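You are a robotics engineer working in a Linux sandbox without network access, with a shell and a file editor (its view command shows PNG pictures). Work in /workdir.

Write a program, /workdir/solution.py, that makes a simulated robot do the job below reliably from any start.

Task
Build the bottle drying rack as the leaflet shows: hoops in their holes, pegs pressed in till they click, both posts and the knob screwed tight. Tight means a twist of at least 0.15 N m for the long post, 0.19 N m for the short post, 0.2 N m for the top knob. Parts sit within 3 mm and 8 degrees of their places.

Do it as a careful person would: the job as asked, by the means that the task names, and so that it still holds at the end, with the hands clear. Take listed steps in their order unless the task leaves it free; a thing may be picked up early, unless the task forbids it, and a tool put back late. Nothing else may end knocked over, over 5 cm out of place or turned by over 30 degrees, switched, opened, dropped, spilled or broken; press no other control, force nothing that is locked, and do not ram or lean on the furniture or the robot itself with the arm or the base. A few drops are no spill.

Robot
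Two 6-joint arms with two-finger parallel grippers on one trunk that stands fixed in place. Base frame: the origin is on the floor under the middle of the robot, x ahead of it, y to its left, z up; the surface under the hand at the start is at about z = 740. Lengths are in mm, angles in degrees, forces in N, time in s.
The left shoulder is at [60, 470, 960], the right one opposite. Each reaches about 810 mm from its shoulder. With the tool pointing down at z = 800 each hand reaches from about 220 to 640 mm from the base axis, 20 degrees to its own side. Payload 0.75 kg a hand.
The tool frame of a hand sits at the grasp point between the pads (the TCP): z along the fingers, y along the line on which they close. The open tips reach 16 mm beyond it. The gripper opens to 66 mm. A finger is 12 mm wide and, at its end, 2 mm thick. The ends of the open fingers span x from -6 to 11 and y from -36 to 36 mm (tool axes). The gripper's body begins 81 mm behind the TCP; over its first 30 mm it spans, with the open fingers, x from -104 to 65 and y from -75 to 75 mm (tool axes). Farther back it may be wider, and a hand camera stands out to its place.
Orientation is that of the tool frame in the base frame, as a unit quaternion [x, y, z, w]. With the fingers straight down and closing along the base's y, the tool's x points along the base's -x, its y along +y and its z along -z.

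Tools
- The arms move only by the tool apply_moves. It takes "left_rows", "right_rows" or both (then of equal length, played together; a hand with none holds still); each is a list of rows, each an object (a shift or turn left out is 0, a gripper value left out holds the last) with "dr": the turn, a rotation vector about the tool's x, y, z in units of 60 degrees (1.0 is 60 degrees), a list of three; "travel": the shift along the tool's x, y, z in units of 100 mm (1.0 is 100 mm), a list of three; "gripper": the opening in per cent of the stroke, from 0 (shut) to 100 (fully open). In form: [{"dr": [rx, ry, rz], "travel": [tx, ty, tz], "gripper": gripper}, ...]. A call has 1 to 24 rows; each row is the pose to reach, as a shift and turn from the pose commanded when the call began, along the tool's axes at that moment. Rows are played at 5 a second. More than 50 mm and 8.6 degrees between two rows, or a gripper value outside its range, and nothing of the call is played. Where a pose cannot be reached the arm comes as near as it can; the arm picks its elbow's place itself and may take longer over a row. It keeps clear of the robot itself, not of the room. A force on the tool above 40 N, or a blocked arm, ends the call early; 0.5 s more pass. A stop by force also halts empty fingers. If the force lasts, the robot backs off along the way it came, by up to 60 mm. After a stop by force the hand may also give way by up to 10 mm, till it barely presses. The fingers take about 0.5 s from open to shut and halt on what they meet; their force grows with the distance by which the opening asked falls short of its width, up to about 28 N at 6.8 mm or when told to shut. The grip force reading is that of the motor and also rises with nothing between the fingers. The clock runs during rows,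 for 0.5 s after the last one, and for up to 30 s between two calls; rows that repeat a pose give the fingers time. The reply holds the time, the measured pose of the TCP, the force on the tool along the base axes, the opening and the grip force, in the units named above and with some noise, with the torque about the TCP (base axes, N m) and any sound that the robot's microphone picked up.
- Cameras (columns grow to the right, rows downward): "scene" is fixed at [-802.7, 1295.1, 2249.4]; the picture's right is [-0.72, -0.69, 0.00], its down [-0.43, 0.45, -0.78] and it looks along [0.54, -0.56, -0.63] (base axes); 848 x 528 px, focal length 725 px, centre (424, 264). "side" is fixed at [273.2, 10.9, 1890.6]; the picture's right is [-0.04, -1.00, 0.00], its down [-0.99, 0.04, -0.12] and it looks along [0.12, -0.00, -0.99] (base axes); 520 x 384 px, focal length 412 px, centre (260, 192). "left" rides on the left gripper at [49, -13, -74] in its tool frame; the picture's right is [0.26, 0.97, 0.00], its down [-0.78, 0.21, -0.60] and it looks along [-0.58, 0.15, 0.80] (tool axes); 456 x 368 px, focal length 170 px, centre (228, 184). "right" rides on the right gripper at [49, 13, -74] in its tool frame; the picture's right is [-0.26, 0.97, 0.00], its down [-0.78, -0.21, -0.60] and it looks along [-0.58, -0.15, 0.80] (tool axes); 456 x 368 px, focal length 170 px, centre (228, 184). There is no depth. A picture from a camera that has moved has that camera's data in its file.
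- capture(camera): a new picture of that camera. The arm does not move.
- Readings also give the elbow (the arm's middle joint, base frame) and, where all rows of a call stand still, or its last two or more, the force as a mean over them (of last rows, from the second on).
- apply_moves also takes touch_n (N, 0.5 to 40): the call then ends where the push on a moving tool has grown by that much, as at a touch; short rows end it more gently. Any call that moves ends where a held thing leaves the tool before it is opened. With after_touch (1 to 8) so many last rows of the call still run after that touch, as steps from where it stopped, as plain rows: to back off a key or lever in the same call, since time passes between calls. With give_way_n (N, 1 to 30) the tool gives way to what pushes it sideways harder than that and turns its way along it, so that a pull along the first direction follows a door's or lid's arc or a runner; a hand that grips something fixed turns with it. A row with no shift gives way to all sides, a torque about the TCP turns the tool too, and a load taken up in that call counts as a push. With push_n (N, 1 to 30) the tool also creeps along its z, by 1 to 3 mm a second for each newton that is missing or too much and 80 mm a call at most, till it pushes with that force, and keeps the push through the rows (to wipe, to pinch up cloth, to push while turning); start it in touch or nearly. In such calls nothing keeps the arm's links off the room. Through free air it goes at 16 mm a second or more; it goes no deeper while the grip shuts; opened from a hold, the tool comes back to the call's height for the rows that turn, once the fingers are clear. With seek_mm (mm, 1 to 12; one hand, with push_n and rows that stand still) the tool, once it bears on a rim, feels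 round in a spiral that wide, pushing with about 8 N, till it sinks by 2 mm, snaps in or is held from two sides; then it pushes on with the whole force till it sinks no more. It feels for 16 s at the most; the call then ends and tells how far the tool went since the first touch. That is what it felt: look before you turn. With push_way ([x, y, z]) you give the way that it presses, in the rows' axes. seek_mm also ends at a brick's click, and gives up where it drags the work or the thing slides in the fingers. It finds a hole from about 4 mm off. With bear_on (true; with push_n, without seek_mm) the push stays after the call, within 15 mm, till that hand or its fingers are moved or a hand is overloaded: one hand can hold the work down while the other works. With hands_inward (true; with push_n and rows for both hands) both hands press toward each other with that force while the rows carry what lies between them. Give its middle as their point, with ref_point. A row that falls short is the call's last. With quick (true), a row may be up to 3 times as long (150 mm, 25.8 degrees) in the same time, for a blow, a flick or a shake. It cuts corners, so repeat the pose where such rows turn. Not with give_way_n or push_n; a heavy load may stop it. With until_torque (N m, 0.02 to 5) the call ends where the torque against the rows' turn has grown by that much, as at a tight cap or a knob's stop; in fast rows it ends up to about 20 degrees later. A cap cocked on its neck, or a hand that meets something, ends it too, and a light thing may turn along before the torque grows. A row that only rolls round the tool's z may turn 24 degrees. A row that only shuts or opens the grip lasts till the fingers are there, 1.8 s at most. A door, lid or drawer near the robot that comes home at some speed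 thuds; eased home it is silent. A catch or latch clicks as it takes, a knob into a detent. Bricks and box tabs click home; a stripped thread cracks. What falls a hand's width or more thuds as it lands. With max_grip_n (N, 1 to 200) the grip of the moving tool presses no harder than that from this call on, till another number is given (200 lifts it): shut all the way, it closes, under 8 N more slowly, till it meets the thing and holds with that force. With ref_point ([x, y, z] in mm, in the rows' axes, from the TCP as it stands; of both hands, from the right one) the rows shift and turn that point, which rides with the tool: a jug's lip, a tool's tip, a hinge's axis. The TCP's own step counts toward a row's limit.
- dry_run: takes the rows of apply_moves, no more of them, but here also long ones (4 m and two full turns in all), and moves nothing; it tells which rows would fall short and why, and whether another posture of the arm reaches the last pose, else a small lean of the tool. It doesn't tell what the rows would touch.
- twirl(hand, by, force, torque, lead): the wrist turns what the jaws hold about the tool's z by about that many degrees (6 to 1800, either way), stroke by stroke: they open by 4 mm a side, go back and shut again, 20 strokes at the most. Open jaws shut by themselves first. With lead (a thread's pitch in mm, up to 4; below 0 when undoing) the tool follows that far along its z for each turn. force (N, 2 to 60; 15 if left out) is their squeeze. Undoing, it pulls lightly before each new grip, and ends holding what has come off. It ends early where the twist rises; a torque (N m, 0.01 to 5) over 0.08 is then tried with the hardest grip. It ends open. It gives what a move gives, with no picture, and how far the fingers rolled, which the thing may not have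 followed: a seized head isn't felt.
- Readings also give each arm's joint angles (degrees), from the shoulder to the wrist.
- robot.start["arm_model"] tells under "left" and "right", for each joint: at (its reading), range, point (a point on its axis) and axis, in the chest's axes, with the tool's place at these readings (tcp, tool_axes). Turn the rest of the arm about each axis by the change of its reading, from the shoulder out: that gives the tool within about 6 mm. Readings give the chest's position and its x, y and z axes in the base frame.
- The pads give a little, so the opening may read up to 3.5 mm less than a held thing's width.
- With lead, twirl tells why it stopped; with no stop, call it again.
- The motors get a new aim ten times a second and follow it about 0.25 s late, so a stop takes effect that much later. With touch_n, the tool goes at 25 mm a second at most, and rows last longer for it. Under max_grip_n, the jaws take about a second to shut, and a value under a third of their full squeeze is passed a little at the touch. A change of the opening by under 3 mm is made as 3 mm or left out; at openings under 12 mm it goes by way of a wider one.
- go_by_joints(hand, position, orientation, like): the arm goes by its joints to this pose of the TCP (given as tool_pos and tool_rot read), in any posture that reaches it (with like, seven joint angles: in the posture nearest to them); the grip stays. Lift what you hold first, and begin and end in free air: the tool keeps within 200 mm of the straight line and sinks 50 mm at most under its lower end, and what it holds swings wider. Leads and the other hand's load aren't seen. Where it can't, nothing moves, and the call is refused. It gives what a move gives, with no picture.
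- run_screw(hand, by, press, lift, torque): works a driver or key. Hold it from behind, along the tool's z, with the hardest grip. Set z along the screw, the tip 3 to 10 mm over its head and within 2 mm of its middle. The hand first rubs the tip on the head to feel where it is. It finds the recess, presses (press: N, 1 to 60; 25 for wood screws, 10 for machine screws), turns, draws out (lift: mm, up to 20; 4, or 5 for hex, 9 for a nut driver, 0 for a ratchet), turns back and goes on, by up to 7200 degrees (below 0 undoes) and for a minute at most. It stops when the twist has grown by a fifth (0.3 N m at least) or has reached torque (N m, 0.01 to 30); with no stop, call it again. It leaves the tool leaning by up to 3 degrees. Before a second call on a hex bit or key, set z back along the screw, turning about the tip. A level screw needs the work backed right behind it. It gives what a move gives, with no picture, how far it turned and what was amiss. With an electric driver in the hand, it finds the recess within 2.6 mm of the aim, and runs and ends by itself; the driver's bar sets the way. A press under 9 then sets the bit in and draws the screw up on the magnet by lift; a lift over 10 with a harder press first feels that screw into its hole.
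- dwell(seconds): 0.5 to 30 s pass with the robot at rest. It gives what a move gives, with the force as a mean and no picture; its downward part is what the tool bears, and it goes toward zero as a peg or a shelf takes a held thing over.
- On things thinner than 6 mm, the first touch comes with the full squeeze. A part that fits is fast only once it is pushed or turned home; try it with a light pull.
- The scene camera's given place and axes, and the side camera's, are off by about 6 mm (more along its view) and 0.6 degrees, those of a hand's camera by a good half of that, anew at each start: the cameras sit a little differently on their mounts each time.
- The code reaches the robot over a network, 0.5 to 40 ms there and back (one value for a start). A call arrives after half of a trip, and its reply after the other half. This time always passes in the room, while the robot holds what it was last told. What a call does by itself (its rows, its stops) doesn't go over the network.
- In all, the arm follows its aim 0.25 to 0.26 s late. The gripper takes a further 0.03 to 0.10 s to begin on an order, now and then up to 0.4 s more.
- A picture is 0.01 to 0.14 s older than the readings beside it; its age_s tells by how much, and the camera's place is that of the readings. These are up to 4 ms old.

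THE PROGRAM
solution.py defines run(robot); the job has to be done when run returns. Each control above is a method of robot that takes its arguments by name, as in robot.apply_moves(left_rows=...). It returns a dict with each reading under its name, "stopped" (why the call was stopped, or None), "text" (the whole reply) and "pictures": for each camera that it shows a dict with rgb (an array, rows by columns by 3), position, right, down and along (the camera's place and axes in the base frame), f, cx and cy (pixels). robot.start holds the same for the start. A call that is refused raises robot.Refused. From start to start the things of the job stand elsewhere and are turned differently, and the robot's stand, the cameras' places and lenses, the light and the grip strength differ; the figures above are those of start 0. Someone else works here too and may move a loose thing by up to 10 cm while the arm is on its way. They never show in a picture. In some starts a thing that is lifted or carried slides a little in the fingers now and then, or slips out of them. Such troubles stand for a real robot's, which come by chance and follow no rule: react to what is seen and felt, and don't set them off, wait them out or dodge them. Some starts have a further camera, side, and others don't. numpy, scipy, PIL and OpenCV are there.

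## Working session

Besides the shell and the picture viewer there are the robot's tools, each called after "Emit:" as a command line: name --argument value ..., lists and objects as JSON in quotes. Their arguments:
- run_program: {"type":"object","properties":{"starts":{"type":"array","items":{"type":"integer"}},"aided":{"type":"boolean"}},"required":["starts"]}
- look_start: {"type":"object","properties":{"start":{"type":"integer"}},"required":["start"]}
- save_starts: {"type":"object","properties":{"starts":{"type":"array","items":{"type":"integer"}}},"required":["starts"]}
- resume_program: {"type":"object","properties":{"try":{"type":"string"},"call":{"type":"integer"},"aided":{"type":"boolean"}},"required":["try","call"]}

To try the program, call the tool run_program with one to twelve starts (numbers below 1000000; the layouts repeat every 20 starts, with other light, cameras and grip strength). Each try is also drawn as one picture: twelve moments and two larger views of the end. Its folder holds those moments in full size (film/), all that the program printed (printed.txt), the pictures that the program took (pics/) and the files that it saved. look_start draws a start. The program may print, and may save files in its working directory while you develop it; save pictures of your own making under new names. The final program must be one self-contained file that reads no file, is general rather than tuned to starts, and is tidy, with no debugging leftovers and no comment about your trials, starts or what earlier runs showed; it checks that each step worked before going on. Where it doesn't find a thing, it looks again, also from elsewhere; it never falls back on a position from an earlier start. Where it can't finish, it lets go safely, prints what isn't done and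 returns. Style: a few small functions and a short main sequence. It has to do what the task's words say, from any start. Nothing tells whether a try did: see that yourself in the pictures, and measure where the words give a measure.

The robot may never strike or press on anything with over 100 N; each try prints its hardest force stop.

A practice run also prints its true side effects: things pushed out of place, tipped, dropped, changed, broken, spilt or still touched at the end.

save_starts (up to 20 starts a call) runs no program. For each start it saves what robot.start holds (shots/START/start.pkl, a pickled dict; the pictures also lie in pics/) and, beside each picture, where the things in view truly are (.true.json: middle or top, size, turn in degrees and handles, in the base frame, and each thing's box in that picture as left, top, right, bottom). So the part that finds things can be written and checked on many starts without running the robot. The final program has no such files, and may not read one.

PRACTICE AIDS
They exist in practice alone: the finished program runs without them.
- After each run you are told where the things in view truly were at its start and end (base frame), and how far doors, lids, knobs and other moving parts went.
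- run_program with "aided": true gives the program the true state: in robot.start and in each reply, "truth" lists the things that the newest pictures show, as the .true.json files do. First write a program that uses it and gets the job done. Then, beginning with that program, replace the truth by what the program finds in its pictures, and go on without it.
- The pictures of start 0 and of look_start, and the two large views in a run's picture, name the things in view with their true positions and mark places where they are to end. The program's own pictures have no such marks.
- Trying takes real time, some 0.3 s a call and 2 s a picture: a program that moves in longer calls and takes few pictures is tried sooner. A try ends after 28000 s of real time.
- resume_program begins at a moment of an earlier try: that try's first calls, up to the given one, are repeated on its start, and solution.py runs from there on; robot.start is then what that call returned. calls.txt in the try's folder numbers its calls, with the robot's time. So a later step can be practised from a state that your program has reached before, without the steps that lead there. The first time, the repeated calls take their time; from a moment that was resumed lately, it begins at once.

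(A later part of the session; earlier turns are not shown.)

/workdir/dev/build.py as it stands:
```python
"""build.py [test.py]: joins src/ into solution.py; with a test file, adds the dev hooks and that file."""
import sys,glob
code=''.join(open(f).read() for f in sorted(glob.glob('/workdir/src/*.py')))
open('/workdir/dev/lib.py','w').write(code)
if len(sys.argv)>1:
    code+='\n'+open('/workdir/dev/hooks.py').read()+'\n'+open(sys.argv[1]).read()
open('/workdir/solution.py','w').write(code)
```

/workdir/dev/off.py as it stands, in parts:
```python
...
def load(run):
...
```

Emit:
run_program --starts '[300,301,302,303,304,305,306,307,308,309]'

```text
start 300: the program ran to its end; ended at 1044 s after 647 calls; force stops 0; side effects: none; picture: runs/032_start300/film.png
truly, at the start (base frame, mm): rack base middle [428.0, 7.0, 755.0], turned -84.0 degrees; lid hoop middle [379.0, 459.0, 783.0], turned -109.0 degrees; lid hoop middle [356.0, 392.0, 783.0], turned -109.0 degrees; lid hoop middle [333.0, 326.0, 783.0], turned -109.0 degrees; yellow crown middle [385.0, -275.0, 761.0], turned -90.0 degrees; blue crown middle [417.0, -370.0, 761.0], turned 78.0 degrees; long green peg middle [535.0, 405.0, 817.0], turned -109.0 degrees; long green peg middle [512.0, 339.0, 817.0], turned -109.0 degrees; long green peg middle [490.0, 273.0, 817.0], turned -109.0 degrees; short orange peg middle [469.0, 428.0, 789.0], turned -109.0 degrees; short orange peg middle [446.0, 362.0, 789.0], turned -109.0 degrees; short orange peg middle [423.0, 295.0, 789.0], turned -109.0 degrees; long post middle [525.0, -245.0, 804.0], turned -90.0 degrees; short post middle [363.0, -499.0, 753.0], turned 149.0 degrees; top knob middle [465.0, -241.0, 761.0],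 turned 119.0 degrees; peg insert middle [422.0, 370.0, 749.0], turned -109.0 degrees
truly, at the end (base frame, mm): rack base middle [417.0, 10.0, 755.0], turned -125.0 degrees; lid hoop middle [299.0, -78.0, 795.0], turned -125.0 degrees; lid hoop middle [345.0, -12.0, 795.0], turned -125.0 degrees; lid hoop middle [322.0, -44.0, 795.0], turned -125.0 degrees; yellow crown middle [390.0, -99.0, 868.0], turned -35.0 degrees; blue crown middle [390.0, -98.0, 937.0], turned 146.0 degrees; long green peg middle [467.0, -6.0, 829.0], turned -122.0 degrees; long green peg middle [542.0, 100.0, 829.0], turned -111.0 degrees; long green peg middle [504.0, 47.0, 829.0], turned -124.0 degrees; short orange peg middle [389.0, 48.0, 801.0], turned -159.0 degrees; short orange peg middle [464.0, 155.0, 802.0], turned -136.0 degrees; short orange peg middle [427.0, 102.0, 802.0], turned -130.0 degrees; long post middle [390.0, -99.0, 817.0], turned -53.0 degrees; short post middle [390.0, -99.0, 906.0], turned 18.0 degrees; top knob middle [390.0, -99.0, 951.0], turned -75.0 degrees; peg insert middle [424.0, 368.0, 749.0], turned -109.0 degrees

start 301: the program ran to its end; ended at 1042 s after 623 calls; force stops 0; side effects: none; picture: runs/032_start301/film.png
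truly, at the start (base frame, mm): rack base middle [565.0, 74.0, 755.0], turned -99.0 degrees; lid hoop middle [409.0, 486.0, 783.0], turned -85.0 degrees; lid hoop middle [415.0, 416.0, 783.0], turned -85.0 degrees; lid hoop middle [421.0, 347.0, 783.0], turned -85.0 degrees; yellow crown middle [467.0, -219.0, 761.0], turned 97.0 degrees; blue crown middle [455.0, -335.0, 761.0], turned -90.0 degrees; long green peg middle [574.0, 500.0, 817.0], turned -85.0 degrees; long green peg middle [579.0, 430.0, 817.0], turned -85.0 degrees; long green peg middle [585.0, 361.0, 817.0], turned -85.0 degrees; short orange peg middle [504.0, 494.0, 789.0], turned -85.0 degrees; short orange peg middle [510.0, 424.0, 789.0], turned -85.0 degrees; short orange peg middle [516.0, 355.0, 789.0], turned -85.0 degrees; long post middle [575.0, -195.0, 804.0], turned -90.0 degrees; short post middle [461.0, -446.0, 753.0], turned 126.0 degrees; top knob middle [536.0, -416.0, 756.0], turned -44.0 degrees; peg insert middle [485.0, 422.0, 749.0], turned -85.0 degrees
truly, at the end (base frame, mm): rack base middle [372.0, 19.0, 758.0], turned -93.0 degrees; lid hoop middle [323.0, -37.0, 798.0], turned -93.0 degrees; lid hoop middle [321.0, -78.0, 799.0], turned -93.0 degrees; lid hoop middle [319.0, -117.0, 800.0], turned 87.0 degrees; yellow crown middle [407.0, -85.0, 873.0], turned 178.0 degrees; blue crown middle [407.0, -83.0, 942.0], turned -1.0 degrees; long green peg middle [429.0, 163.0, 830.0], turned -140.0 degrees; long green peg middle [426.0, 98.0, 831.0], turned -142.0 degrees; long green peg middle [423.0, 33.0, 832.0], turned -121.0 degrees; short orange peg middle [334.0, 167.0, 802.0], turned -130.0 degrees; short orange peg middle [331.0, 102.0, 803.0], turned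 -133.0 degrees; short orange peg middle [328.0, 37.0, 804.0], turned -132.0 degrees; long post middle [407.0, -86.0, 821.0], turned -8.0 degrees; short post middle [407.0, -85.0, 910.0], turned -69.0 degrees; top knob middle [407.0, -84.0, 956.0], turned 86.0 degrees; peg insert middle [481.0, 422.0, 749.0], turned -85.0 degrees

start 302: the program ran to its end; ended at 1001 s after 598 calls; force stops 0; side effects: none; picture: runs/032_start302/film.png
truly, at the start (base frame, mm): rack base middle [426.0, -90.0, 755.0], turned -84.0 degrees; lid hoop middle [327.0, 353.0, 783.0], turned -91.0 degrees; lid hoop middle [326.0, 283.0, 783.0], turned -91.0 degrees; lid hoop middle [325.0, 213.0, 783.0], turned -91.0 degrees; yellow crown middle [372.0, -383.0, 761.0], turned 104.0 degrees; blue crown middle [388.0, -481.0, 761.0], turned 177.0 degrees; long green peg middle [492.0, 352.0, 817.0], turned -91.0 degrees; long green peg middle [491.0, 282.0, 817.0], turned -91.0 degrees; long green peg middle [490.0, 212.0, 817.0], turned -91.0 degrees; short orange peg middle [422.0, 352.0, 789.0], turned -91.0 degrees; short orange peg middle [421.0, 282.0, 789.0], turned -91.0 degrees; short orange peg middle [420.0, 212.0, 789.0], turned -91.0 degrees; long post middle [475.0, -345.0, 804.0], turned -90.0 degrees; short post middle [274.0, -130.0, 753.0], turned 99.0 degrees; top knob middle [417.0, -574.0, 756.0], turned 22.0 degrees; peg insert middle [396.0, 282.0, 749.0], turned -91.0 degrees
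truly, at the end (base frame, mm): rack base middle [372.0, -47.0, 755.0], turned -130.0 degrees; lid hoop middle [297.0, -62.0, 795.0], turned -130.0 degrees; lid hoop middle [271.0, -93.0, 795.0], turned -130.0 degrees; lid hoop middle [246.0, -123.0, 795.0], turned -130.0 degrees; yellow crown middle [335.0, -152.0, 868.0], turned 141.0 degrees; blue crown middle [334.0, -152.0, 937.0], turned -129.0 degrees; long green peg middle [503.0, 32.0, 829.0], turned -114.0 degrees; long green peg middle [461.0, -18.0, 829.0], turned -128.0 degrees; long green peg middle [420.0, -68.0, 829.0], turned -128.0 degrees; short orange peg middle [431.0, 93.0, 802.0], turned -119.0 degrees; short orange peg middle [389.0, 43.0, 802.0], turned -110.0 degrees; short orange peg middle [347.0, -6.0, 802.0], turned -108.0 degrees; long post middle [335.0, -153.0, 817.0], turned 21.0 degrees; short post middle [335.0, -153.0, 906.0], turned -12.0 degrees; top knob middle [335.0, -153.0, 951.0], turned -85.0 degrees; tree insert middle [390.0, -420.0, 744.0], turned -90.0 degrees

start 303: the program ran to its end; ended at 1407 s after 849 calls; force stops 0; side effects: none; picture: runs/032_start303/film.png
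truly, at the start (base frame, mm): rack base middle [498.0, -58.0, 755.0], turned 92.0 degrees; lid hoop middle [343.0, 339.0, 783.0], turned -84.0 degrees; lid hoop middle [350.0, 269.0, 783.0], turned -84.0 degrees; lid hoop middle [358.0, 199.0, 783.0], turned -84.0 degrees; yellow crown middle [392.0, -361.0, 761.0], turned -43.0 degrees; blue crown middle [405.0, -485.0, 761.0], turned -90.0 degrees; long green peg middle [507.0, 357.0, 817.0], turned -84.0 degrees; long green peg middle [514.0, 288.0, 817.0], turned -84.0 degrees; long green peg middle [522.0, 218.0, 817.0], turned -84.0 degrees; short orange peg middle [437.0, 349.0, 789.0], turned -84.0 degrees; short orange peg middle [445.0, 280.0, 789.0], turned -84.0 degrees; short orange peg middle [453.0, 210.0, 789.0], turned -84.0 degrees; long post middle [525.0, -345.0, 804.0], turned -90.0 degrees; short post middle [326.0, -581.0, 753.0], turned -30.0 degrees; top knob middle [593.0, -282.0, 756.0], turned 116.0 degrees; peg insert middle [420.0, 277.0, 749.0], turned -84.0 degrees
truly, at the end (base frame, mm): rack base middle [392.0, -67.0, 755.0], turned -74.0 degrees; lid hoop middle [385.0, -214.0, 795.0], turned 106.0 degrees; lid hoop middle [374.0, -175.0, 795.0], turned 106.0 degrees; lid hoop middle [363.0, -137.0, 795.0], turned 106.0 degrees; yellow crown middle [458.0, -158.0, 868.0], turned -74.0 degrees; blue crown middle [458.0, -157.0, 937.0], turned -76.0 degrees; long green peg middle [401.0, 86.0, 829.0], turned -117.0 degrees; long green peg middle [419.0, 24.0, 829.0], turned -112.0 degrees; long green peg middle [436.0, -39.0, 829.0], turned -135.0 degrees; short orange peg middle [310.0, 61.0, 802.0], turned -135.0 degrees; short orange peg middle [327.0, -2.0, 802.0],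 turned -118.0 degrees; short orange peg middle [345.0, -64.0, 802.0], turned -110.0 degrees; long post middle [459.0, -157.0, 817.0], turned 5.0 degrees; short post middle [459.0, -157.0, 906.0], turned 48.0 degrees; top knob middle [459.0, -157.0, 951.0], turned 160.0 degrees; tree insert middle [440.0, -422.0, 744.0], turned -91.0 degrees

start 304: the program ran to its end; ended at 1068 s after 630 calls; force stops 0; side effects: none; picture: runs/032_start304/film.png
truly, at the start (base frame, mm): rack base middle [382.0, 35.0, 755.0], turned -93.0 degrees; lid hoop middle [293.0, 451.0, 783.0], turned -88.0 degrees; lid hoop middle [295.0, 381.0, 783.0], turned -88.0 degrees; lid hoop middle [297.0, 311.0, 783.0], turned -88.0 degrees; yellow crown middle [335.0, -275.0, 761.0], turned -90.0 degrees; blue crown middle [355.0, -385.0, 761.0], turned -90.0 degrees; long green peg middle [458.0, 455.0, 817.0], turned -88.0 degrees; long green peg middle [460.0, 385.0, 817.0], turned -88.0 degrees; long green peg middle [462.0, 315.0, 817.0], turned -88.0 degrees; short orange peg middle [388.0, 453.0, 789.0], turned -88.0 degrees; short orange peg middle [390.0, 383.0, 789.0], turned -88.0 degrees; short orange peg middle [392.0, 313.0, 789.0], turned -88.0 degrees; long post middle [475.0, -245.0, 804.0], turned -90.0 degrees; short post middle [595.0, -288.0, 753.0], turned 132.0 degrees; top knob middle [361.0, -499.0, 756.0], turned 97.0 degrees; peg insert middle [365.0, 383.0, 749.0], turned -88.0 degrees
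truly, at the end (base frame, mm): rack base middle [341.0, 40.0, 755.0], turned -105.0 degrees; lid hoop middle [280.0, -5.0, 795.0], turned -105.0 degrees; lid hoop middle [269.0, -44.0, 795.0], turned -105.0 degrees; lid hoop middle [259.0, -82.0, 795.0], turned -105.0 degrees; yellow crown middle [352.0, -72.0, 868.0], turned -13.0 degrees; blue crown middle [352.0, -72.0, 937.0], turned -13.0 degrees; long green peg middle [427.0, 167.0, 829.0], turned -113.0 degrees; long green peg middle [410.0, 105.0, 829.0], turned -101.0 degrees; long green peg middle [393.0, 42.0, 829.0], turned -126.0 degrees; short orange peg middle [335.0, 192.0, 802.0], turned -129.0 degrees; short orange peg middle [318.0, 129.0, 801.0], turned -138.0 degrees; short orange peg middle [301.0, 67.0, 802.0], turned -130.0 degrees; long post middle [352.0, -71.0, 817.0], turned -30.0 degrees; short post middle [352.0, -71.0, 906.0], turned 11.0 degrees; top knob middle [352.0, -71.0, 951.0], turned -60.0 degrees; peg insert middle [365.0, 384.0, 749.0], turned -89.0 degrees
screw_on: the long post has slipped out

start 305: the program ran to its end; ended at 1042 s after 634 calls; force stops 0; side effects: none; picture: runs/032_start305/film.png
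truly, at the start (base frame, mm): rack base middle [464.0, -21.0, 755.0], turned -179.0 degrees; lid hoop middle [368.0, 347.0, 783.0], turned -103.0 degrees; lid hoop middle [352.0, 279.0, 783.0], turned -103.0 degrees; lid hoop middle [336.0, 210.0, 783.0], turned -103.0 degrees; yellow crown middle [404.0, -351.0, 761.0], turned -16.0 degrees; blue crown middle [449.0, -476.0, 761.0], turned 140.0 degrees; long green peg middle [528.0, 310.0, 817.0], turned -103.0 degrees; long green peg middle [513.0, 242.0, 817.0], turned -103.0 degrees; long green peg middle [497.0, 173.0, 817.0], turned -103.0 degrees; short orange peg middle [460.0, 326.0, 789.0], turned -103.0 degrees; short orange peg middle [444.0, 257.0, 789.0], turned -103.0 degrees; short orange peg middle [429.0, 189.0, 789.0], turned -103.0 degrees; long post middle [525.0, -345.0, 804.0], turned -90.0 degrees; short post middle [455.0, -615.0, 753.0], turned 123.0 degrees; top knob middle [610.0, -242.0, 756.0], turned -56.0 degrees; peg insert middle [420.0, 263.0, 749.0], turned -103.0 degrees
truly, at the end (base frame, mm): rack base middle [377.0, -54.0, 755.0], turned -104.0 degrees; lid hoop middle [299.0, -179.0, 795.0], turned -104.0 degrees; lid hoop middle [309.0, -140.0, 795.0], turned -103.0 degrees; lid hoop middle [318.0, -101.0, 795.0], turned -103.0 degrees; yellow crown middle [392.0, -166.0, 868.0], turned 76.0 degrees; blue crown middle [392.0, -166.0, 937.0], turned 168.0 degrees; long green peg middle [460.0, 75.0, 829.0], turned -109.0 degrees; long green peg middle [445.0, 12.0, 829.0], turned -133.0 degrees; long green peg middle [430.0, -51.0, 829.0], turned -132.0 degrees; short orange peg middle [367.0, 97.0, 801.0], turned -151.0 degrees; short orange peg middle [352.0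, 34.0, 802.0], turned -133.0 degrees; short orange peg middle [337.0, -29.0, 802.0], turned -134.0 degrees; long post middle [392.0, -165.0, 817.0], turned 4.0 degrees; short post middle [392.0, -165.0, 906.0], turned 104.0 degrees; top knob middle [392.0, -165.0, 951.0], turned 154.0 degrees; tree insert middle [439.0, -419.0, 744.0], turned -90.0 degrees

start 306: the program ran to its end; ended at 981 s after 599 calls; force stops 0; side effects: none; picture: runs/032_start306/film.png
truly, at the start (base frame, mm): rack base middle [458.0, -32.0, 755.0], turned -63.0 degrees; lid hoop middle [363.0, 388.0, 783.0], turned -87.0 degrees; lid hoop middle [366.0, 318.0, 783.0], turned -87.0 degrees; lid hoop middle [370.0, 248.0, 783.0], turned -87.0 degrees; yellow crown middle [383.0, -329.0, 761.0], turned -90.0 degrees; blue crown middle [403.0, -439.0, 761.0], turned -90.0 degrees; long green peg middle [527.0, 396.0, 817.0], turned -87.0 degrees; long green peg middle [531.0, 327.0, 817.0], turned -87.0 degrees; long green peg middle [535.0, 257.0, 817.0], turned -87.0 degrees; short orange peg middle [457.0, 393.0, 789.0], turned -87.0 degrees; short orange peg middle [461.0, 323.0, 789.0], turned -87.0 degrees; short orange peg middle [465.0, 253.0, 789.0], turned -87.0 degrees; long post middle [523.0, -299.0, 804.0], turned -90.0 degrees; short post middle [523.0, -374.0, 784.0], turned -90.0 degrees; top knob middle [523.0, -449.0, 761.0], turned -90.0 degrees; peg insert middle [436.0, 322.0, 749.0], turned -87.0 degrees
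truly, at the end (base frame, mm): rack base middle [410.0, -16.0, 755.0], turned -123.0 degrees; lid hoop middle [337.0, -40.0, 795.0], turned -123.0 degrees; lid hoop middle [316.0, -74.0, 795.0], turned -123.0 degrees; lid hoop middle [294.0, -107.0, 795.0], turned 57.0 degrees; yellow crown middle [386.0, -125.0, 868.0], turned -31.0 degrees; blue crown middle [386.0, -125.0, 937.0], turned -31.0 degrees; long green peg middle [531.0, 78.0, 829.0], turned -122.0 degrees; long green peg middle [495.0, 24.0, 829.0], turned -123.0 degrees; long green peg middle [460.0, -31.0, 829.0], turned -122.0 degrees; short orange peg middle [451.0, 130.0, 802.0], turned -107.0 degrees; short orange peg middle [416.0, 76.0, 801.0], turned -122.0 degrees; short orange peg middle [380.0, 21.0, 802.0], turned -108.0 degrees; long post middle [386.0, -126.0, 817.0], turned 10.0 degrees; short post middle [386.0, -126.0, 906.0], turned 3.0 degrees; top knob middle [386.0, -126.0, 951.0], turned 95.0 degrees; tree insert middle [438.0, -374.0, 744.0], turned -90.0 degrees

start 307: the program ran to its end; ended at 1415 s after 829 calls; force stops 0; side effects: none; picture: runs/032_start307/film.png
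truly, at the start (base frame, mm): rack base middle [494.0, -69.0, 755.0], turned -87.0 degrees; lid hoop middle [339.0, 354.0, 783.0], turned -83.0 degrees; lid hoop middle [348.0, 284.0, 783.0], turned -83.0 degrees; lid hoop middle [356.0, 215.0, 783.0], turned -83.0 degrees; yellow crown middle [385.0, -375.0, 761.0], turned -90.0 degrees; blue crown middle [405.0, -485.0, 761.0], turned -90.0 degrees; long green peg middle [503.0, 374.0, 817.0], turned -83.0 degrees; long green peg middle [512.0, 304.0, 817.0], turned -83.0 degrees; long green peg middle [520.0, 235.0, 817.0], turned -83.0 degrees; short orange peg middle [434.0, 365.0, 789.0], turned -83.0 degrees; short orange peg middle [442.0, 296.0, 789.0], turned -83.0 degrees; short orange peg middle [451.0, 226.0, 789.0], turned -83.0 degrees; long post middle [525.0, -345.0, 804.0], turned -90.0 degrees; short post middle [317.0, -163.0, 753.0], turned -160.0 degrees; top knob middle [336.0, -565.0, 756.0], turned 84.0 degrees; peg insert middle [417.0, 293.0, 749.0], turned -83.0 degrees
truly, at the end (base frame, mm): rack base middle [371.0, -51.0, 755.0], turned -105.0 degrees; lid hoop middle [290.0, -175.0, 795.0], turned -105.0 degrees; lid hoop middle [300.0, -136.0, 795.0], turned -105.0 degrees; lid hoop middle [310.0, -97.0, 795.0], turned -104.0 degrees; yellow crown middle [383.0, -162.0, 868.0], turned -15.0 degrees; blue crown middle [383.0, -162.0, 937.0], turned -13.0 degrees; long green peg middle [456.0, 77.0, 829.0], turned -105.0 degrees; long green peg middle [439.0, 14.0, 829.0], turned -109.0 degrees; long green peg middle [423.0, -49.0, 829.0], turned -134.0 degrees; short orange peg middle [364.0, 101.0, 801.0], turned -118.0 degrees; short orange peg middle [347.0, 38.0, 801.0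], turned -133.0 degrees; short orange peg middle [331.0, -25.0, 802.0], turned -108.0 degrees; long post middle [383.0, -162.0, 817.0], turned 6.0 degrees; short post middle [383.0, -162.0, 906.0], turned 148.0 degrees; top knob middle [383.0, -162.0, 951.0], turned -8.0 degrees; tree insert middle [439.0, -421.0, 744.0], turned -90.0 degrees
set_hoop: the hoop does not sit in its place

start 308: the program ran to its end; ended at 1192 s after 733 calls; force stops 0; side effects: none; picture: runs/032_start308/film.png
truly, at the start (base frame, mm): rack base middle [508.0, -130.0, 755.0], turned -89.0 degrees; lid hoop middle [401.0, 290.0, 783.0], turned -95.0 degrees; lid hoop middle [395.0, 220.0, 783.0], turned -95.0 degrees; lid hoop middle [388.0, 150.0, 783.0], turned -95.0 degrees; yellow crown middle [435.0, -425.0, 761.0], turned -90.0 degrees; blue crown middle [455.0, -535.0, 761.0], turned -90.0 degrees; long green peg middle [566.0, 275.0, 817.0], turned -95.0 degrees; long green peg middle [559.0, 205.0, 817.0], turned -95.0 degrees; long green peg middle [553.0, 135.0, 817.0], turned -95.0 degrees; short orange peg middle [496.0, 281.0, 789.0], turned -95.0 degrees; short orange peg middle [489.0, 211.0, 789.0], turned -95.0 degrees; short orange peg middle [483.0, 142.0, 789.0], turned -95.0 degrees; long post middle [575.0, -395.0, 804.0], turned -90.0 degrees; short post middle [711.0, -376.0, 753.0], turned 24.0 degrees; top knob middle [366.0, -256.0, 756.0], turned -148.0 degrees; red tape gun middle [504.0, 719.0, 769.0], turned 10.0 degrees
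truly, at the end (base frame, mm): rack base middle [378.0, -96.0, 755.0], turned -89.0 degrees; lid hoop middle [335.0, -237.0, 795.0], turned -89.0 degrees; lid hoop middle [334.0, -197.0, 795.0], turned -89.0 degrees; lid hoop middle [333.0, -157.0, 795.0], turned -89.0 degrees; yellow crown middle [421.0, -201.0, 868.0], turned -88.0 degrees; blue crown middle [421.0, -201.0, 937.0], turned -87.0 degrees; long green peg middle [425.0, 50.0, 829.0], turned -124.0 degrees; long green peg middle [427.0, -15.0, 829.0], turned -134.0 degrees; long green peg middle [428.0, -80.0, 829.0], turned -133.0 degrees; short orange peg middle [330.0, 48.0, 801.0], turned -122.0 degrees; short orange peg middle [332.0, -17.0, 802.0], turned -147.0 degrees; short orange peg middle [333.0, -82.0, 801.0], turned -130.0 degrees; long post middle [421.0, -200.0, 817.0], turned -36.0 degrees; short post middle [421.0, -200.0, 906.0], turned 125.0 degrees; top knob middle [421.0, -200.0, 951.0], turned 0.0 degrees; tree insert middle [488.0, -473.0, 744.0], turned -89.0 degrees

start 309: the program ran to its end; ended at 627 s after 331 calls; force stops 0; side effects: dr hoop0 is still touched; picture: runs/032_start309/film.png
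truly, at the start (base frame, mm): rack base middle [434.0, -87.0, 755.0], turned -94.0 degrees; lid hoop middle [377.0, 351.0, 783.0], turned -94.0 degrees; lid hoop middle [372.0, 281.0, 783.0], turned -94.0 degrees; lid hoop middle [367.0, 211.0, 783.0], turned -94.0 degrees; yellow crown middle [384.0, -366.0, 761.0], turned -89.0 degrees; blue crown middle [403.0, -474.0, 761.0], turned -88.0 degrees; long green peg middle [541.0, 339.0, 817.0], turned -94.0 degrees; long green peg middle [536.0, 269.0, 817.0], turned -94.0 degrees; long green peg middle [531.0, 200.0, 817.0], turned -94.0 degrees; short orange peg middle [472.0, 344.0, 789.0], turned -94.0 degrees; short orange peg middle [467.0, 274.0, 789.0], turned -94.0 degrees; short orange peg middle [462.0, 205.0, 789.0], turned -94.0 degrees; long post middle [523.0, -334.0, 804.0], turned -89.0 degrees; short post middle [461.0, -490.0, 758.0], turned 126.0 degrees; top knob middle [471.0, -611.0, 756.0], turned 138.0 degrees; peg insert middle [442.0, 276.0, 749.0], turned -94.0 degrees
truly, at the end (base frame, mm): rack base middle [442.0, -45.0, 755.0], turned -138.0 degrees; lid hoop middle [164.0, 63.0, 69.0], turned 174.0 degrees; lid hoop middle [335.0, -76.0, 795.0], turned 42.0 degrees; lid hoop middle [306.0, -103.0, 795.0], turned -138.0 degrees; yellow crown middle [384.0, -366.0, 761.0], turned -89.0 degrees; blue crown middle [403.0, -474.0, 761.0], turned -88.0 degrees; long green peg middle [541.0, 339.0, 817.0], turned -94.0 degrees; long green peg middle [536.0, 269.0, 817.0], turned -94.0 degrees; long green peg middle [531.0, 200.0, 817.0], turned -94.0 degrees; short orange peg middle [471.0, 344.0, 789.0], turned -94.0 degrees; short orange peg middle [466.0, 274.0, 789.0], turned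 -94.0 degrees; short orange peg middle [461.0, 204.0, 789.0], turned -94.0 degrees; long post middle [523.0, -334.0, 804.0], turned -89.0 degrees; short post middle [461.0, -490.0, 758.0], turned 126.0 degrees; top knob middle [471.0, -611.0, 756.0], turned 138.0 degrees; tree insert middle [439.0, -410.0, 744.0], turned -89.0 degrees
set_hoop: the left arm stopped in row 8 (left hand): the held thing left the tool; the commanded pose is now the measured one
set_hoop: no hoop is to be seen
set_hoop: no hoop is to be seen
set_hoop: no hoop is to be seen
set_hoop: no hoop is to be seen
set_hoop: no hoop is to be seen
Not done: set_hoop failed 6 times. Not in place: [hoop, orange peg, orange peg, orange peg, green peg, green peg, green peg, yellow crown, blue crown, top knob, long post, short post]
```

```bash
cd /workdir; ls runs/032_start309 | head; grep -n "left the tool" -B6 -A3 runs/032_start309/calls.txt | cut -c1-260 | head -30; head -3 runs/032_start309/calls.txt | cut -c1-300; ls runs/032_start309/pics | wc -l
```

```text
calls.txt
film
film.png
pics
printed.txt
solution.py
1 3.4 s apply_moves
2 6.5 s apply_moves
3 10.3 s apply_moves
228
```

View /workdir/runs/032_start301/film.png

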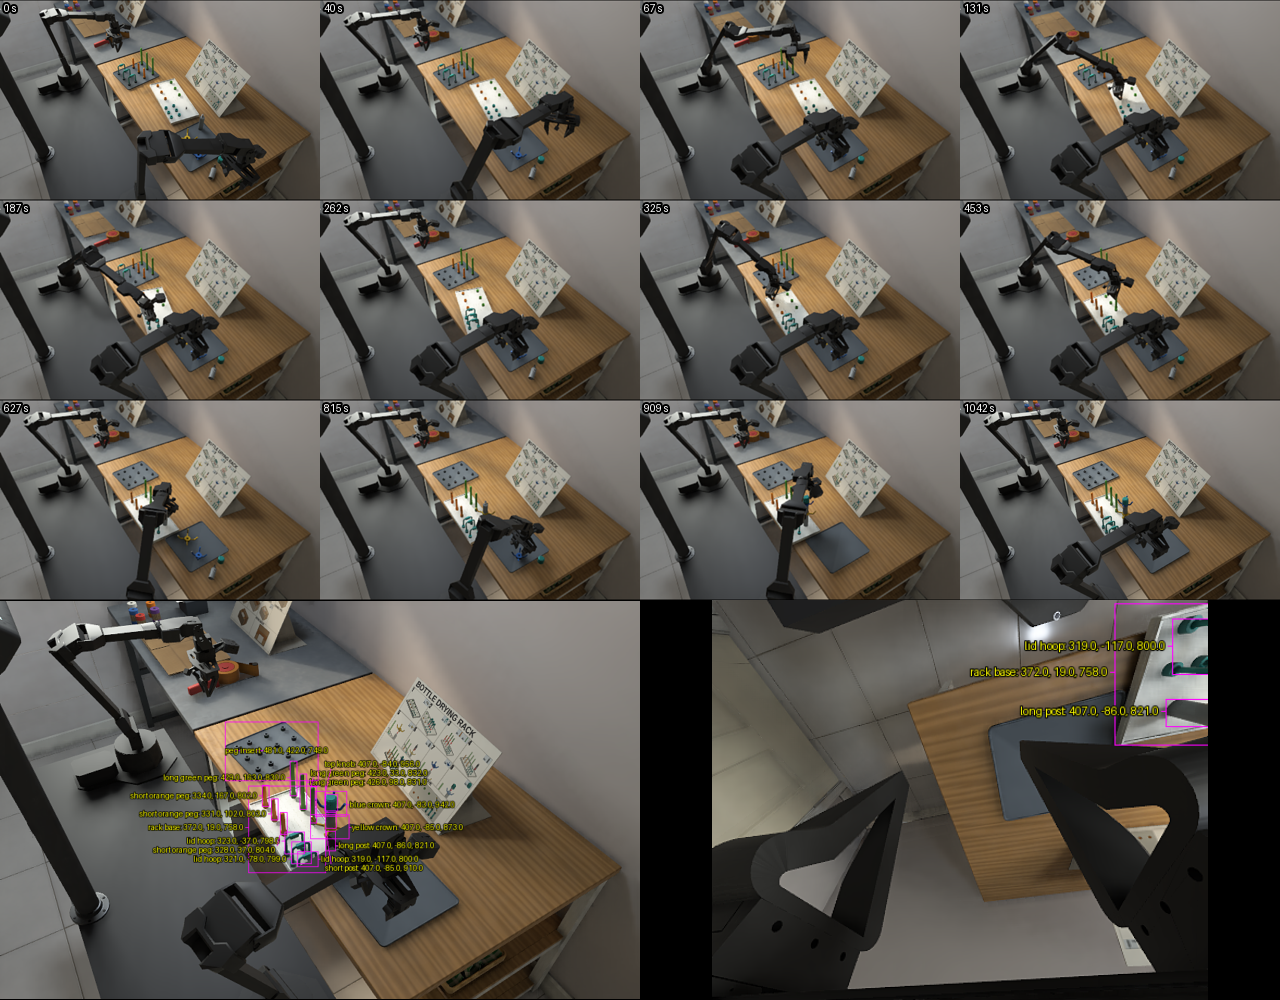

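```bash
cd /workdir && cp solution.py dev/solution_032.py && python3 dev/build.py dev/t0.py
```

```text
(no output)
```

Emit:
run_program --starts '[301,307,309]' --aided true

```text
start 301: the program ran to its end; ended at 983 s after 597 calls; force stops 0; side effects: none; picture: runs/033_start301/film.png
truly, at the start (base frame, mm): rack base middle [565.0, 74.0, 755.0], turned -99.0 degrees; lid hoop middle [409.0, 486.0, 783.0], turned -85.0 degrees; lid hoop middle [415.0, 416.0, 783.0], turned -85.0 degrees; lid hoop middle [421.0, 347.0, 783.0], turned -85.0 degrees; yellow crown middle [467.0, -219.0, 761.0], turned 97.0 degrees; blue crown middle [455.0, -335.0, 761.0], turned -90.0 degrees; long green peg middle [574.0, 500.0, 817.0], turned -85.0 degrees; long green peg middle [579.0, 430.0, 817.0], turned -85.0 degrees; long green peg middle [585.0, 361.0, 817.0], turned -85.0 degrees; short orange peg middle [504.0, 494.0, 789.0], turned -85.0 degrees; short orange peg middle [510.0, 424.0, 789.0], turned -85.0 degrees; short orange peg middle [516.0, 355.0, 789.0], turned -85.0 degrees; long post middle [575.0, -195.0, 804.0], turned -90.0 degrees; short post middle [461.0, -446.0, 753.0], turned 126.0 degrees; top knob middle [536.0, -416.0, 756.0], turned -44.0 degrees; peg insert middle [485.0, 422.0, 749.0], turned -85.0 degrees
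truly, at the end (base frame, mm): rack base middle [377.0, 29.0, 755.0], turned -90.0 degrees; lid hoop middle [331.0, -31.0, 795.0], turned -90.0 degrees; lid hoop middle [331.0, -71.0, 795.0], turned -90.0 degrees; lid hoop middle [331.0, -111.0, 795.0], turned -90.0 degrees; yellow crown middle [418.0, -76.0, 868.0], turned 91.0 degrees; blue crown middle [418.0, -76.0, 937.0], turned -88.0 degrees; long green peg middle [428.0, 174.0, 829.0], turned -148.0 degrees; long green peg middle [427.0, 109.0, 829.0], turned -152.0 degrees; long green peg middle [428.0, 44.0, 829.0], turned -133.0 degrees; short orange peg middle [332.0, 174.0, 801.0], turned -129.0 degrees; short orange peg middle [332.0, 109.0, 801.0], turned -149.0 degrees; short orange peg middle [332.0, 44.0, 802.0], turned -125.0 degrees; long post middle [418.0, -76.0, 817.0], turned -3.0 degrees; short post middle [418.0, -76.0, 906.0], turned -76.0 degrees; top knob middle [418.0, -76.0, 951.0], turned 97.0 degrees; peg insert middle [477.0, 424.0, 749.0], turned -85.0 degrees

start 307: the program ran to its end; ended at 1265 s after 764 calls; force stops 0; side effects: none; picture: runs/033_start307/film.png
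truly, at the start (base frame, mm): rack base middle [494.0, -69.0, 755.0], turned -87.0 degrees; lid hoop middle [339.0, 354.0, 783.0], turned -83.0 degrees; lid hoop middle [348.0, 284.0, 783.0], turned -83.0 degrees; lid hoop middle [356.0, 215.0, 783.0], turned -83.0 degrees; yellow crown middle [385.0, -375.0, 761.0], turned -90.0 degrees; blue crown middle [405.0, -485.0, 761.0], turned -90.0 degrees; long green peg middle [503.0, 374.0, 817.0], turned -83.0 degrees; long green peg middle [512.0, 304.0, 817.0], turned -83.0 degrees; long green peg middle [520.0, 235.0, 817.0], turned -83.0 degrees; short orange peg middle [434.0, 365.0, 789.0], turned -83.0 degrees; short orange peg middle [442.0, 296.0, 789.0], turned -83.0 degrees; short orange peg middle [451.0, 226.0, 789.0], turned -83.0 degrees; long post middle [525.0, -345.0, 804.0], turned -90.0 degrees; short post middle [317.0, -163.0, 753.0], turned -160.0 degrees; top knob middle [336.0, -565.0, 756.0], turned 84.0 degrees; peg insert middle [417.0, 293.0, 749.0], turned -83.0 degrees
truly, at the end (base frame, mm): rack base middle [375.0, -54.0, 755.0], turned -103.0 degrees; lid hoop middle [316.0, -102.0, 795.0], turned -103.0 degrees; lid hoop middle [307.0, -141.0, 795.0], turned -103.0 degrees; lid hoop middle [298.0, -180.0, 795.0], turned -104.0 degrees; yellow crown middle [389.0, -166.0, 868.0], turned -13.0 degrees; blue crown middle [390.0, -166.0, 937.0], turned -13.0 degrees; long green peg middle [458.0, 75.0, 829.0], turned -134.0 degrees; long green peg middle [443.0, 12.0, 829.0], turned -131.0 degrees; long green peg middle [428.0, -52.0, 829.0], turned -119.0 degrees; short orange peg middle [365.0, 97.0, 801.0], turned -133.0 degrees; short orange peg middle [350.0, 34.0, 801.0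], turned -100.0 degrees; short orange peg middle [335.0, -29.0, 802.0], turned -118.0 degrees; long post middle [390.0, -166.0, 817.0], turned 10.0 degrees; short post middle [390.0, -166.0, 906.0], turned 150.0 degrees; top knob middle [390.0, -166.0, 951.0], turned -17.0 degrees; tree insert middle [442.0, -421.0, 744.0], turned -90.0 degrees
press_peg: the green peg is not where it was seen

start 309: the program ran to its end; ended at 1167 s after 704 calls; force stops 0; side effects: none; picture: runs/033_start309/film.png
truly, at the start (base frame, mm): rack base middle [434.0, -87.0, 755.0], turned -94.0 degrees; lid hoop middle [377.0, 351.0, 783.0], turned -94.0 degrees; lid hoop middle [372.0, 281.0, 783.0], turned -94.0 degrees; lid hoop middle [367.0, 211.0, 783.0], turned -94.0 degrees; yellow crown middle [384.0, -366.0, 761.0], turned -89.0 degrees; blue crown middle [403.0, -474.0, 761.0], turned -88.0 degrees; long green peg middle [541.0, 339.0, 817.0], turned -94.0 degrees; long green peg middle [536.0, 269.0, 817.0], turned -94.0 degrees; long green peg middle [531.0, 200.0, 817.0], turned -94.0 degrees; short orange peg middle [472.0, 344.0, 789.0], turned -94.0 degrees; short orange peg middle [467.0, 274.0, 789.0], turned -94.0 degrees; short orange peg middle [462.0, 205.0, 789.0], turned -94.0 degrees; long post middle [523.0, -334.0, 804.0], turned -89.0 degrees; short post middle [461.0, -490.0, 758.0], turned 126.0 degrees; top knob middle [471.0, -611.0, 756.0], turned 138.0 degrees; peg insert middle [442.0, 276.0, 749.0], turned -94.0 degrees
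truly, at the end (base frame, mm): rack base middle [375.0, -58.0, 755.0], turned -104.0 degrees; lid hoop middle [316.0, -105.0, 795.0], turned -104.0 degrees; lid hoop middle [306.0, -144.0, 795.0], turned 76.0 degrees; lid hoop middle [297.0, -183.0, 795.0], turned 76.0 degrees; yellow crown middle [389.0, -169.0, 868.0], turned -14.0 degrees; blue crown middle [388.0, -169.0, 937.0], turned -13.0 degrees; long green peg middle [458.0, 71.0, 829.0], turned -157.0 degrees; long green peg middle [442.0, 8.0, 829.0], turned -135.0 degrees; long green peg middle [427.0, -55.0, 829.0], turned -133.0 degrees; short orange peg middle [366.0, 94.0, 802.0], turned -141.0 degrees; short orange peg middle [350.0, 31.0, 802.0], turned -134.0 degrees; short orange peg middle [335.0, -33.0, 801.0], turned -126.0 degrees; long post middle [389.0, -169.0, 817.0], turned 9.0 degrees; short post middle [389.0, -169.0, 906.0], turned 106.0 degrees; top knob middle [389.0, -169.0, 951.0], turned 165.0 degrees; tree insert middle [436.0, -406.0, 744.0], turned -90.0 degrees
```

```bash
cd /workdir && ls runs/032_start309/pics | grep json | tr '\n' ' ' | cut -c1-1500; echo; cat runs/032_start309/pics/$(ls runs/032_start309/pics | grep json | sed -n 40p) | cut -c1-600; python3 - <<'E'
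import json,glob
for f in sorted(glob.glob('/workdir/runs/032_start309/pics/*.json'))[22:70]:
    d=json.load(open(f)); print(f.split('/')[-1][:-5],[round(x) for x in d['position']],end='; ')
E
sed -n '120,200p' runs/032_start309/calls.txt | awk '{printf "%s:%s%s ",$1,$2,substr($4,1,1)}'
```

```text
000_left.json 000_right.json 000_scene.json 000_side.json 005_right.json 008_right.json 010_right.json 013_right.json 015_right.json 018_right.json 020_right.json 023_right.json 025_right.json 028_right.json 030_right.json 033_right.json 037_left.json 039_left.json 042_left.json 044_left.json 047_left.json 049_left.json 053_left.json 055_left.json 058_left.json 062_right.json 066_right.json 068_right.json 079_right.json 083_left.json 085_left.json 096_left.json 100_right.json 102_right.json 113_right.json 116_left.json 119_left.json 124_left.json 127_left.json 139_left.json 142_left.json 144_left.json 151_left.json 153_left.json 163_left.json 165_left.json 176_left.json 178_left.json 181_left.json 193_right.json 195_right.json 197_right.json 199_right.json 202_right.json 204_right.json 208_left.json 210_left.json 212_left.json 215_left.json 217_left.json 219_left.json 223_right.json 230_right.json 232_right.json 235_right.json 237_right.json 239_right.json 241_right.json 245_left.json 247_left.json 250_left.json 252_left.json 254_left.json 256_left.json 260_right.json 267_right.json 269_right.json 271_right.json 274_right.json 276_right.json 278_right.json 282_left.json 284_left.json 286_left.json 289_left.json 291_left.json 293_left.json 296_right.json 304_right.json 306_right.json 308_right.json 310_right.json 312_right.json 314_right.json 319_left.json 321_left.json 323_left.json 325_left.json 327_left.json 329_left.json 333_right.json 340_right.json 342_right.json 344_rig

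{"position": [245.6, -55.0, 920.7], "right": [0.5215, 0.8459, -0.1118], "down": [0.5787, -0.2544, 0.7747], "along": [0.6269, -0.4688, -0.6223], "f": 170.1, "cx": 228.0, "cy": 184.0, "age_s": 0.035}
053_left [363, 171, 1105]; 055_left [379, 301, 1103]; 058_left [384, 467, 1104]; 062_right [439, -468, 902]; 066_right [383, -190, 884]; 068_right [384, -189, 869]; 079_right [344, -130, 1087]; 083_left [334, 129, 876]; 085_left [335, 128, 860]; 096_left [354, 67, 1057]; 100_right [429, -226, 885]; 102_right [430, -226, 870]; 113_right [363, -117, 1077]; 116_left [288, 204, 909]; 119_left [292, 205, 896]; 124_left [262, -50, 923]; 127_left [252, -64, 911]; 139_left [246, -55, 921]; 142_left [447, 294, 915]; 144_left [446, 295, 899]; 151_left [294, -23, 924]; 153_left [282, -36, 912]; 163_left [299, -22, 926]; 165_left [284, -35, 917]; 176_left [277, -27, 926]; 178_left [310, 340, 923]; 181_left [311, 342, 908]; 193_right [451, -154, 1055]; 195_right [338, -123, 1074]; 197_right [477, -291, 1066]; 199_right [311, -352, 1063]; 202_right [501, -478, 1071]; 204_right [405, -596, 1091]; 208_left [274, 33, 1083]; 210_left [396, 137, 1071]; 212_left [311, 226, 1083]; 215_left [364, 169, 1105]; 217_left [379, 299, 1105]; 219_left [384, 464, 1103]; 223_right [440, -467, 904]; 230_right [394, -86, 1068]; 232_right [309, -56, 1083]; 235_right [440, -207, 1083]; 237_right [261, -279, 1072]; 239_right [438, -403, 1082]; 241_right [323, -534, 1101]; 245_left [257, 89, 1096]; 247_left [402, 187, 1088]; 120:238.9c 121:240.8a 122:242.1a 123:244.1a 124:249.5a 125:250.9a 126:250.9c 127:252.9a 128:253.0c 129:254.4a 130:255.7a 131:256.9a 132:258.0a 133:259.2a 134:260.3a 135:262.1a 136:263.8a 137:263.8c 138:266.1a 139:266.1c 140:267.7a 141:269.0a 142:270.4a 143:271.5a 144:272.7a 145:274.2a 146:275.2a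 147:276.3a 148:278.3a 149:278.3c 150:283.1a 151:283.1c 152:284.7a 153:284.8c 154:286.8a 155:288.1a 156:290.1a 157:292.9a 158:293.8a 159:295.1a 160:297.1a 161:300.4a 162:301.8a 163:305.6a 164:305.6c 165:308.5a 166:308.6c 167:311.7a 168:311.8c 169:314.3a 170:314.4c 171:317.1a 172:317.1c 173:319.5a 174:319.5c 175:323.3a 176:324.8a 177:328.8a 178:328.8c 179:331.0a 180:331.0c 181:333.4a 182:333.4c 183:337.6a 184:337.6c 185:340.2a 186:340.2c 187:342.7a 188:342.8c 189:346.1a 190:357.3a 191:357.3c 192:358.4a 193:359.6a 194:361.5a 195:366.1a 196:367.2a 197:371.2a 198:371.2c 199:374.2a 200:374.2c 
```

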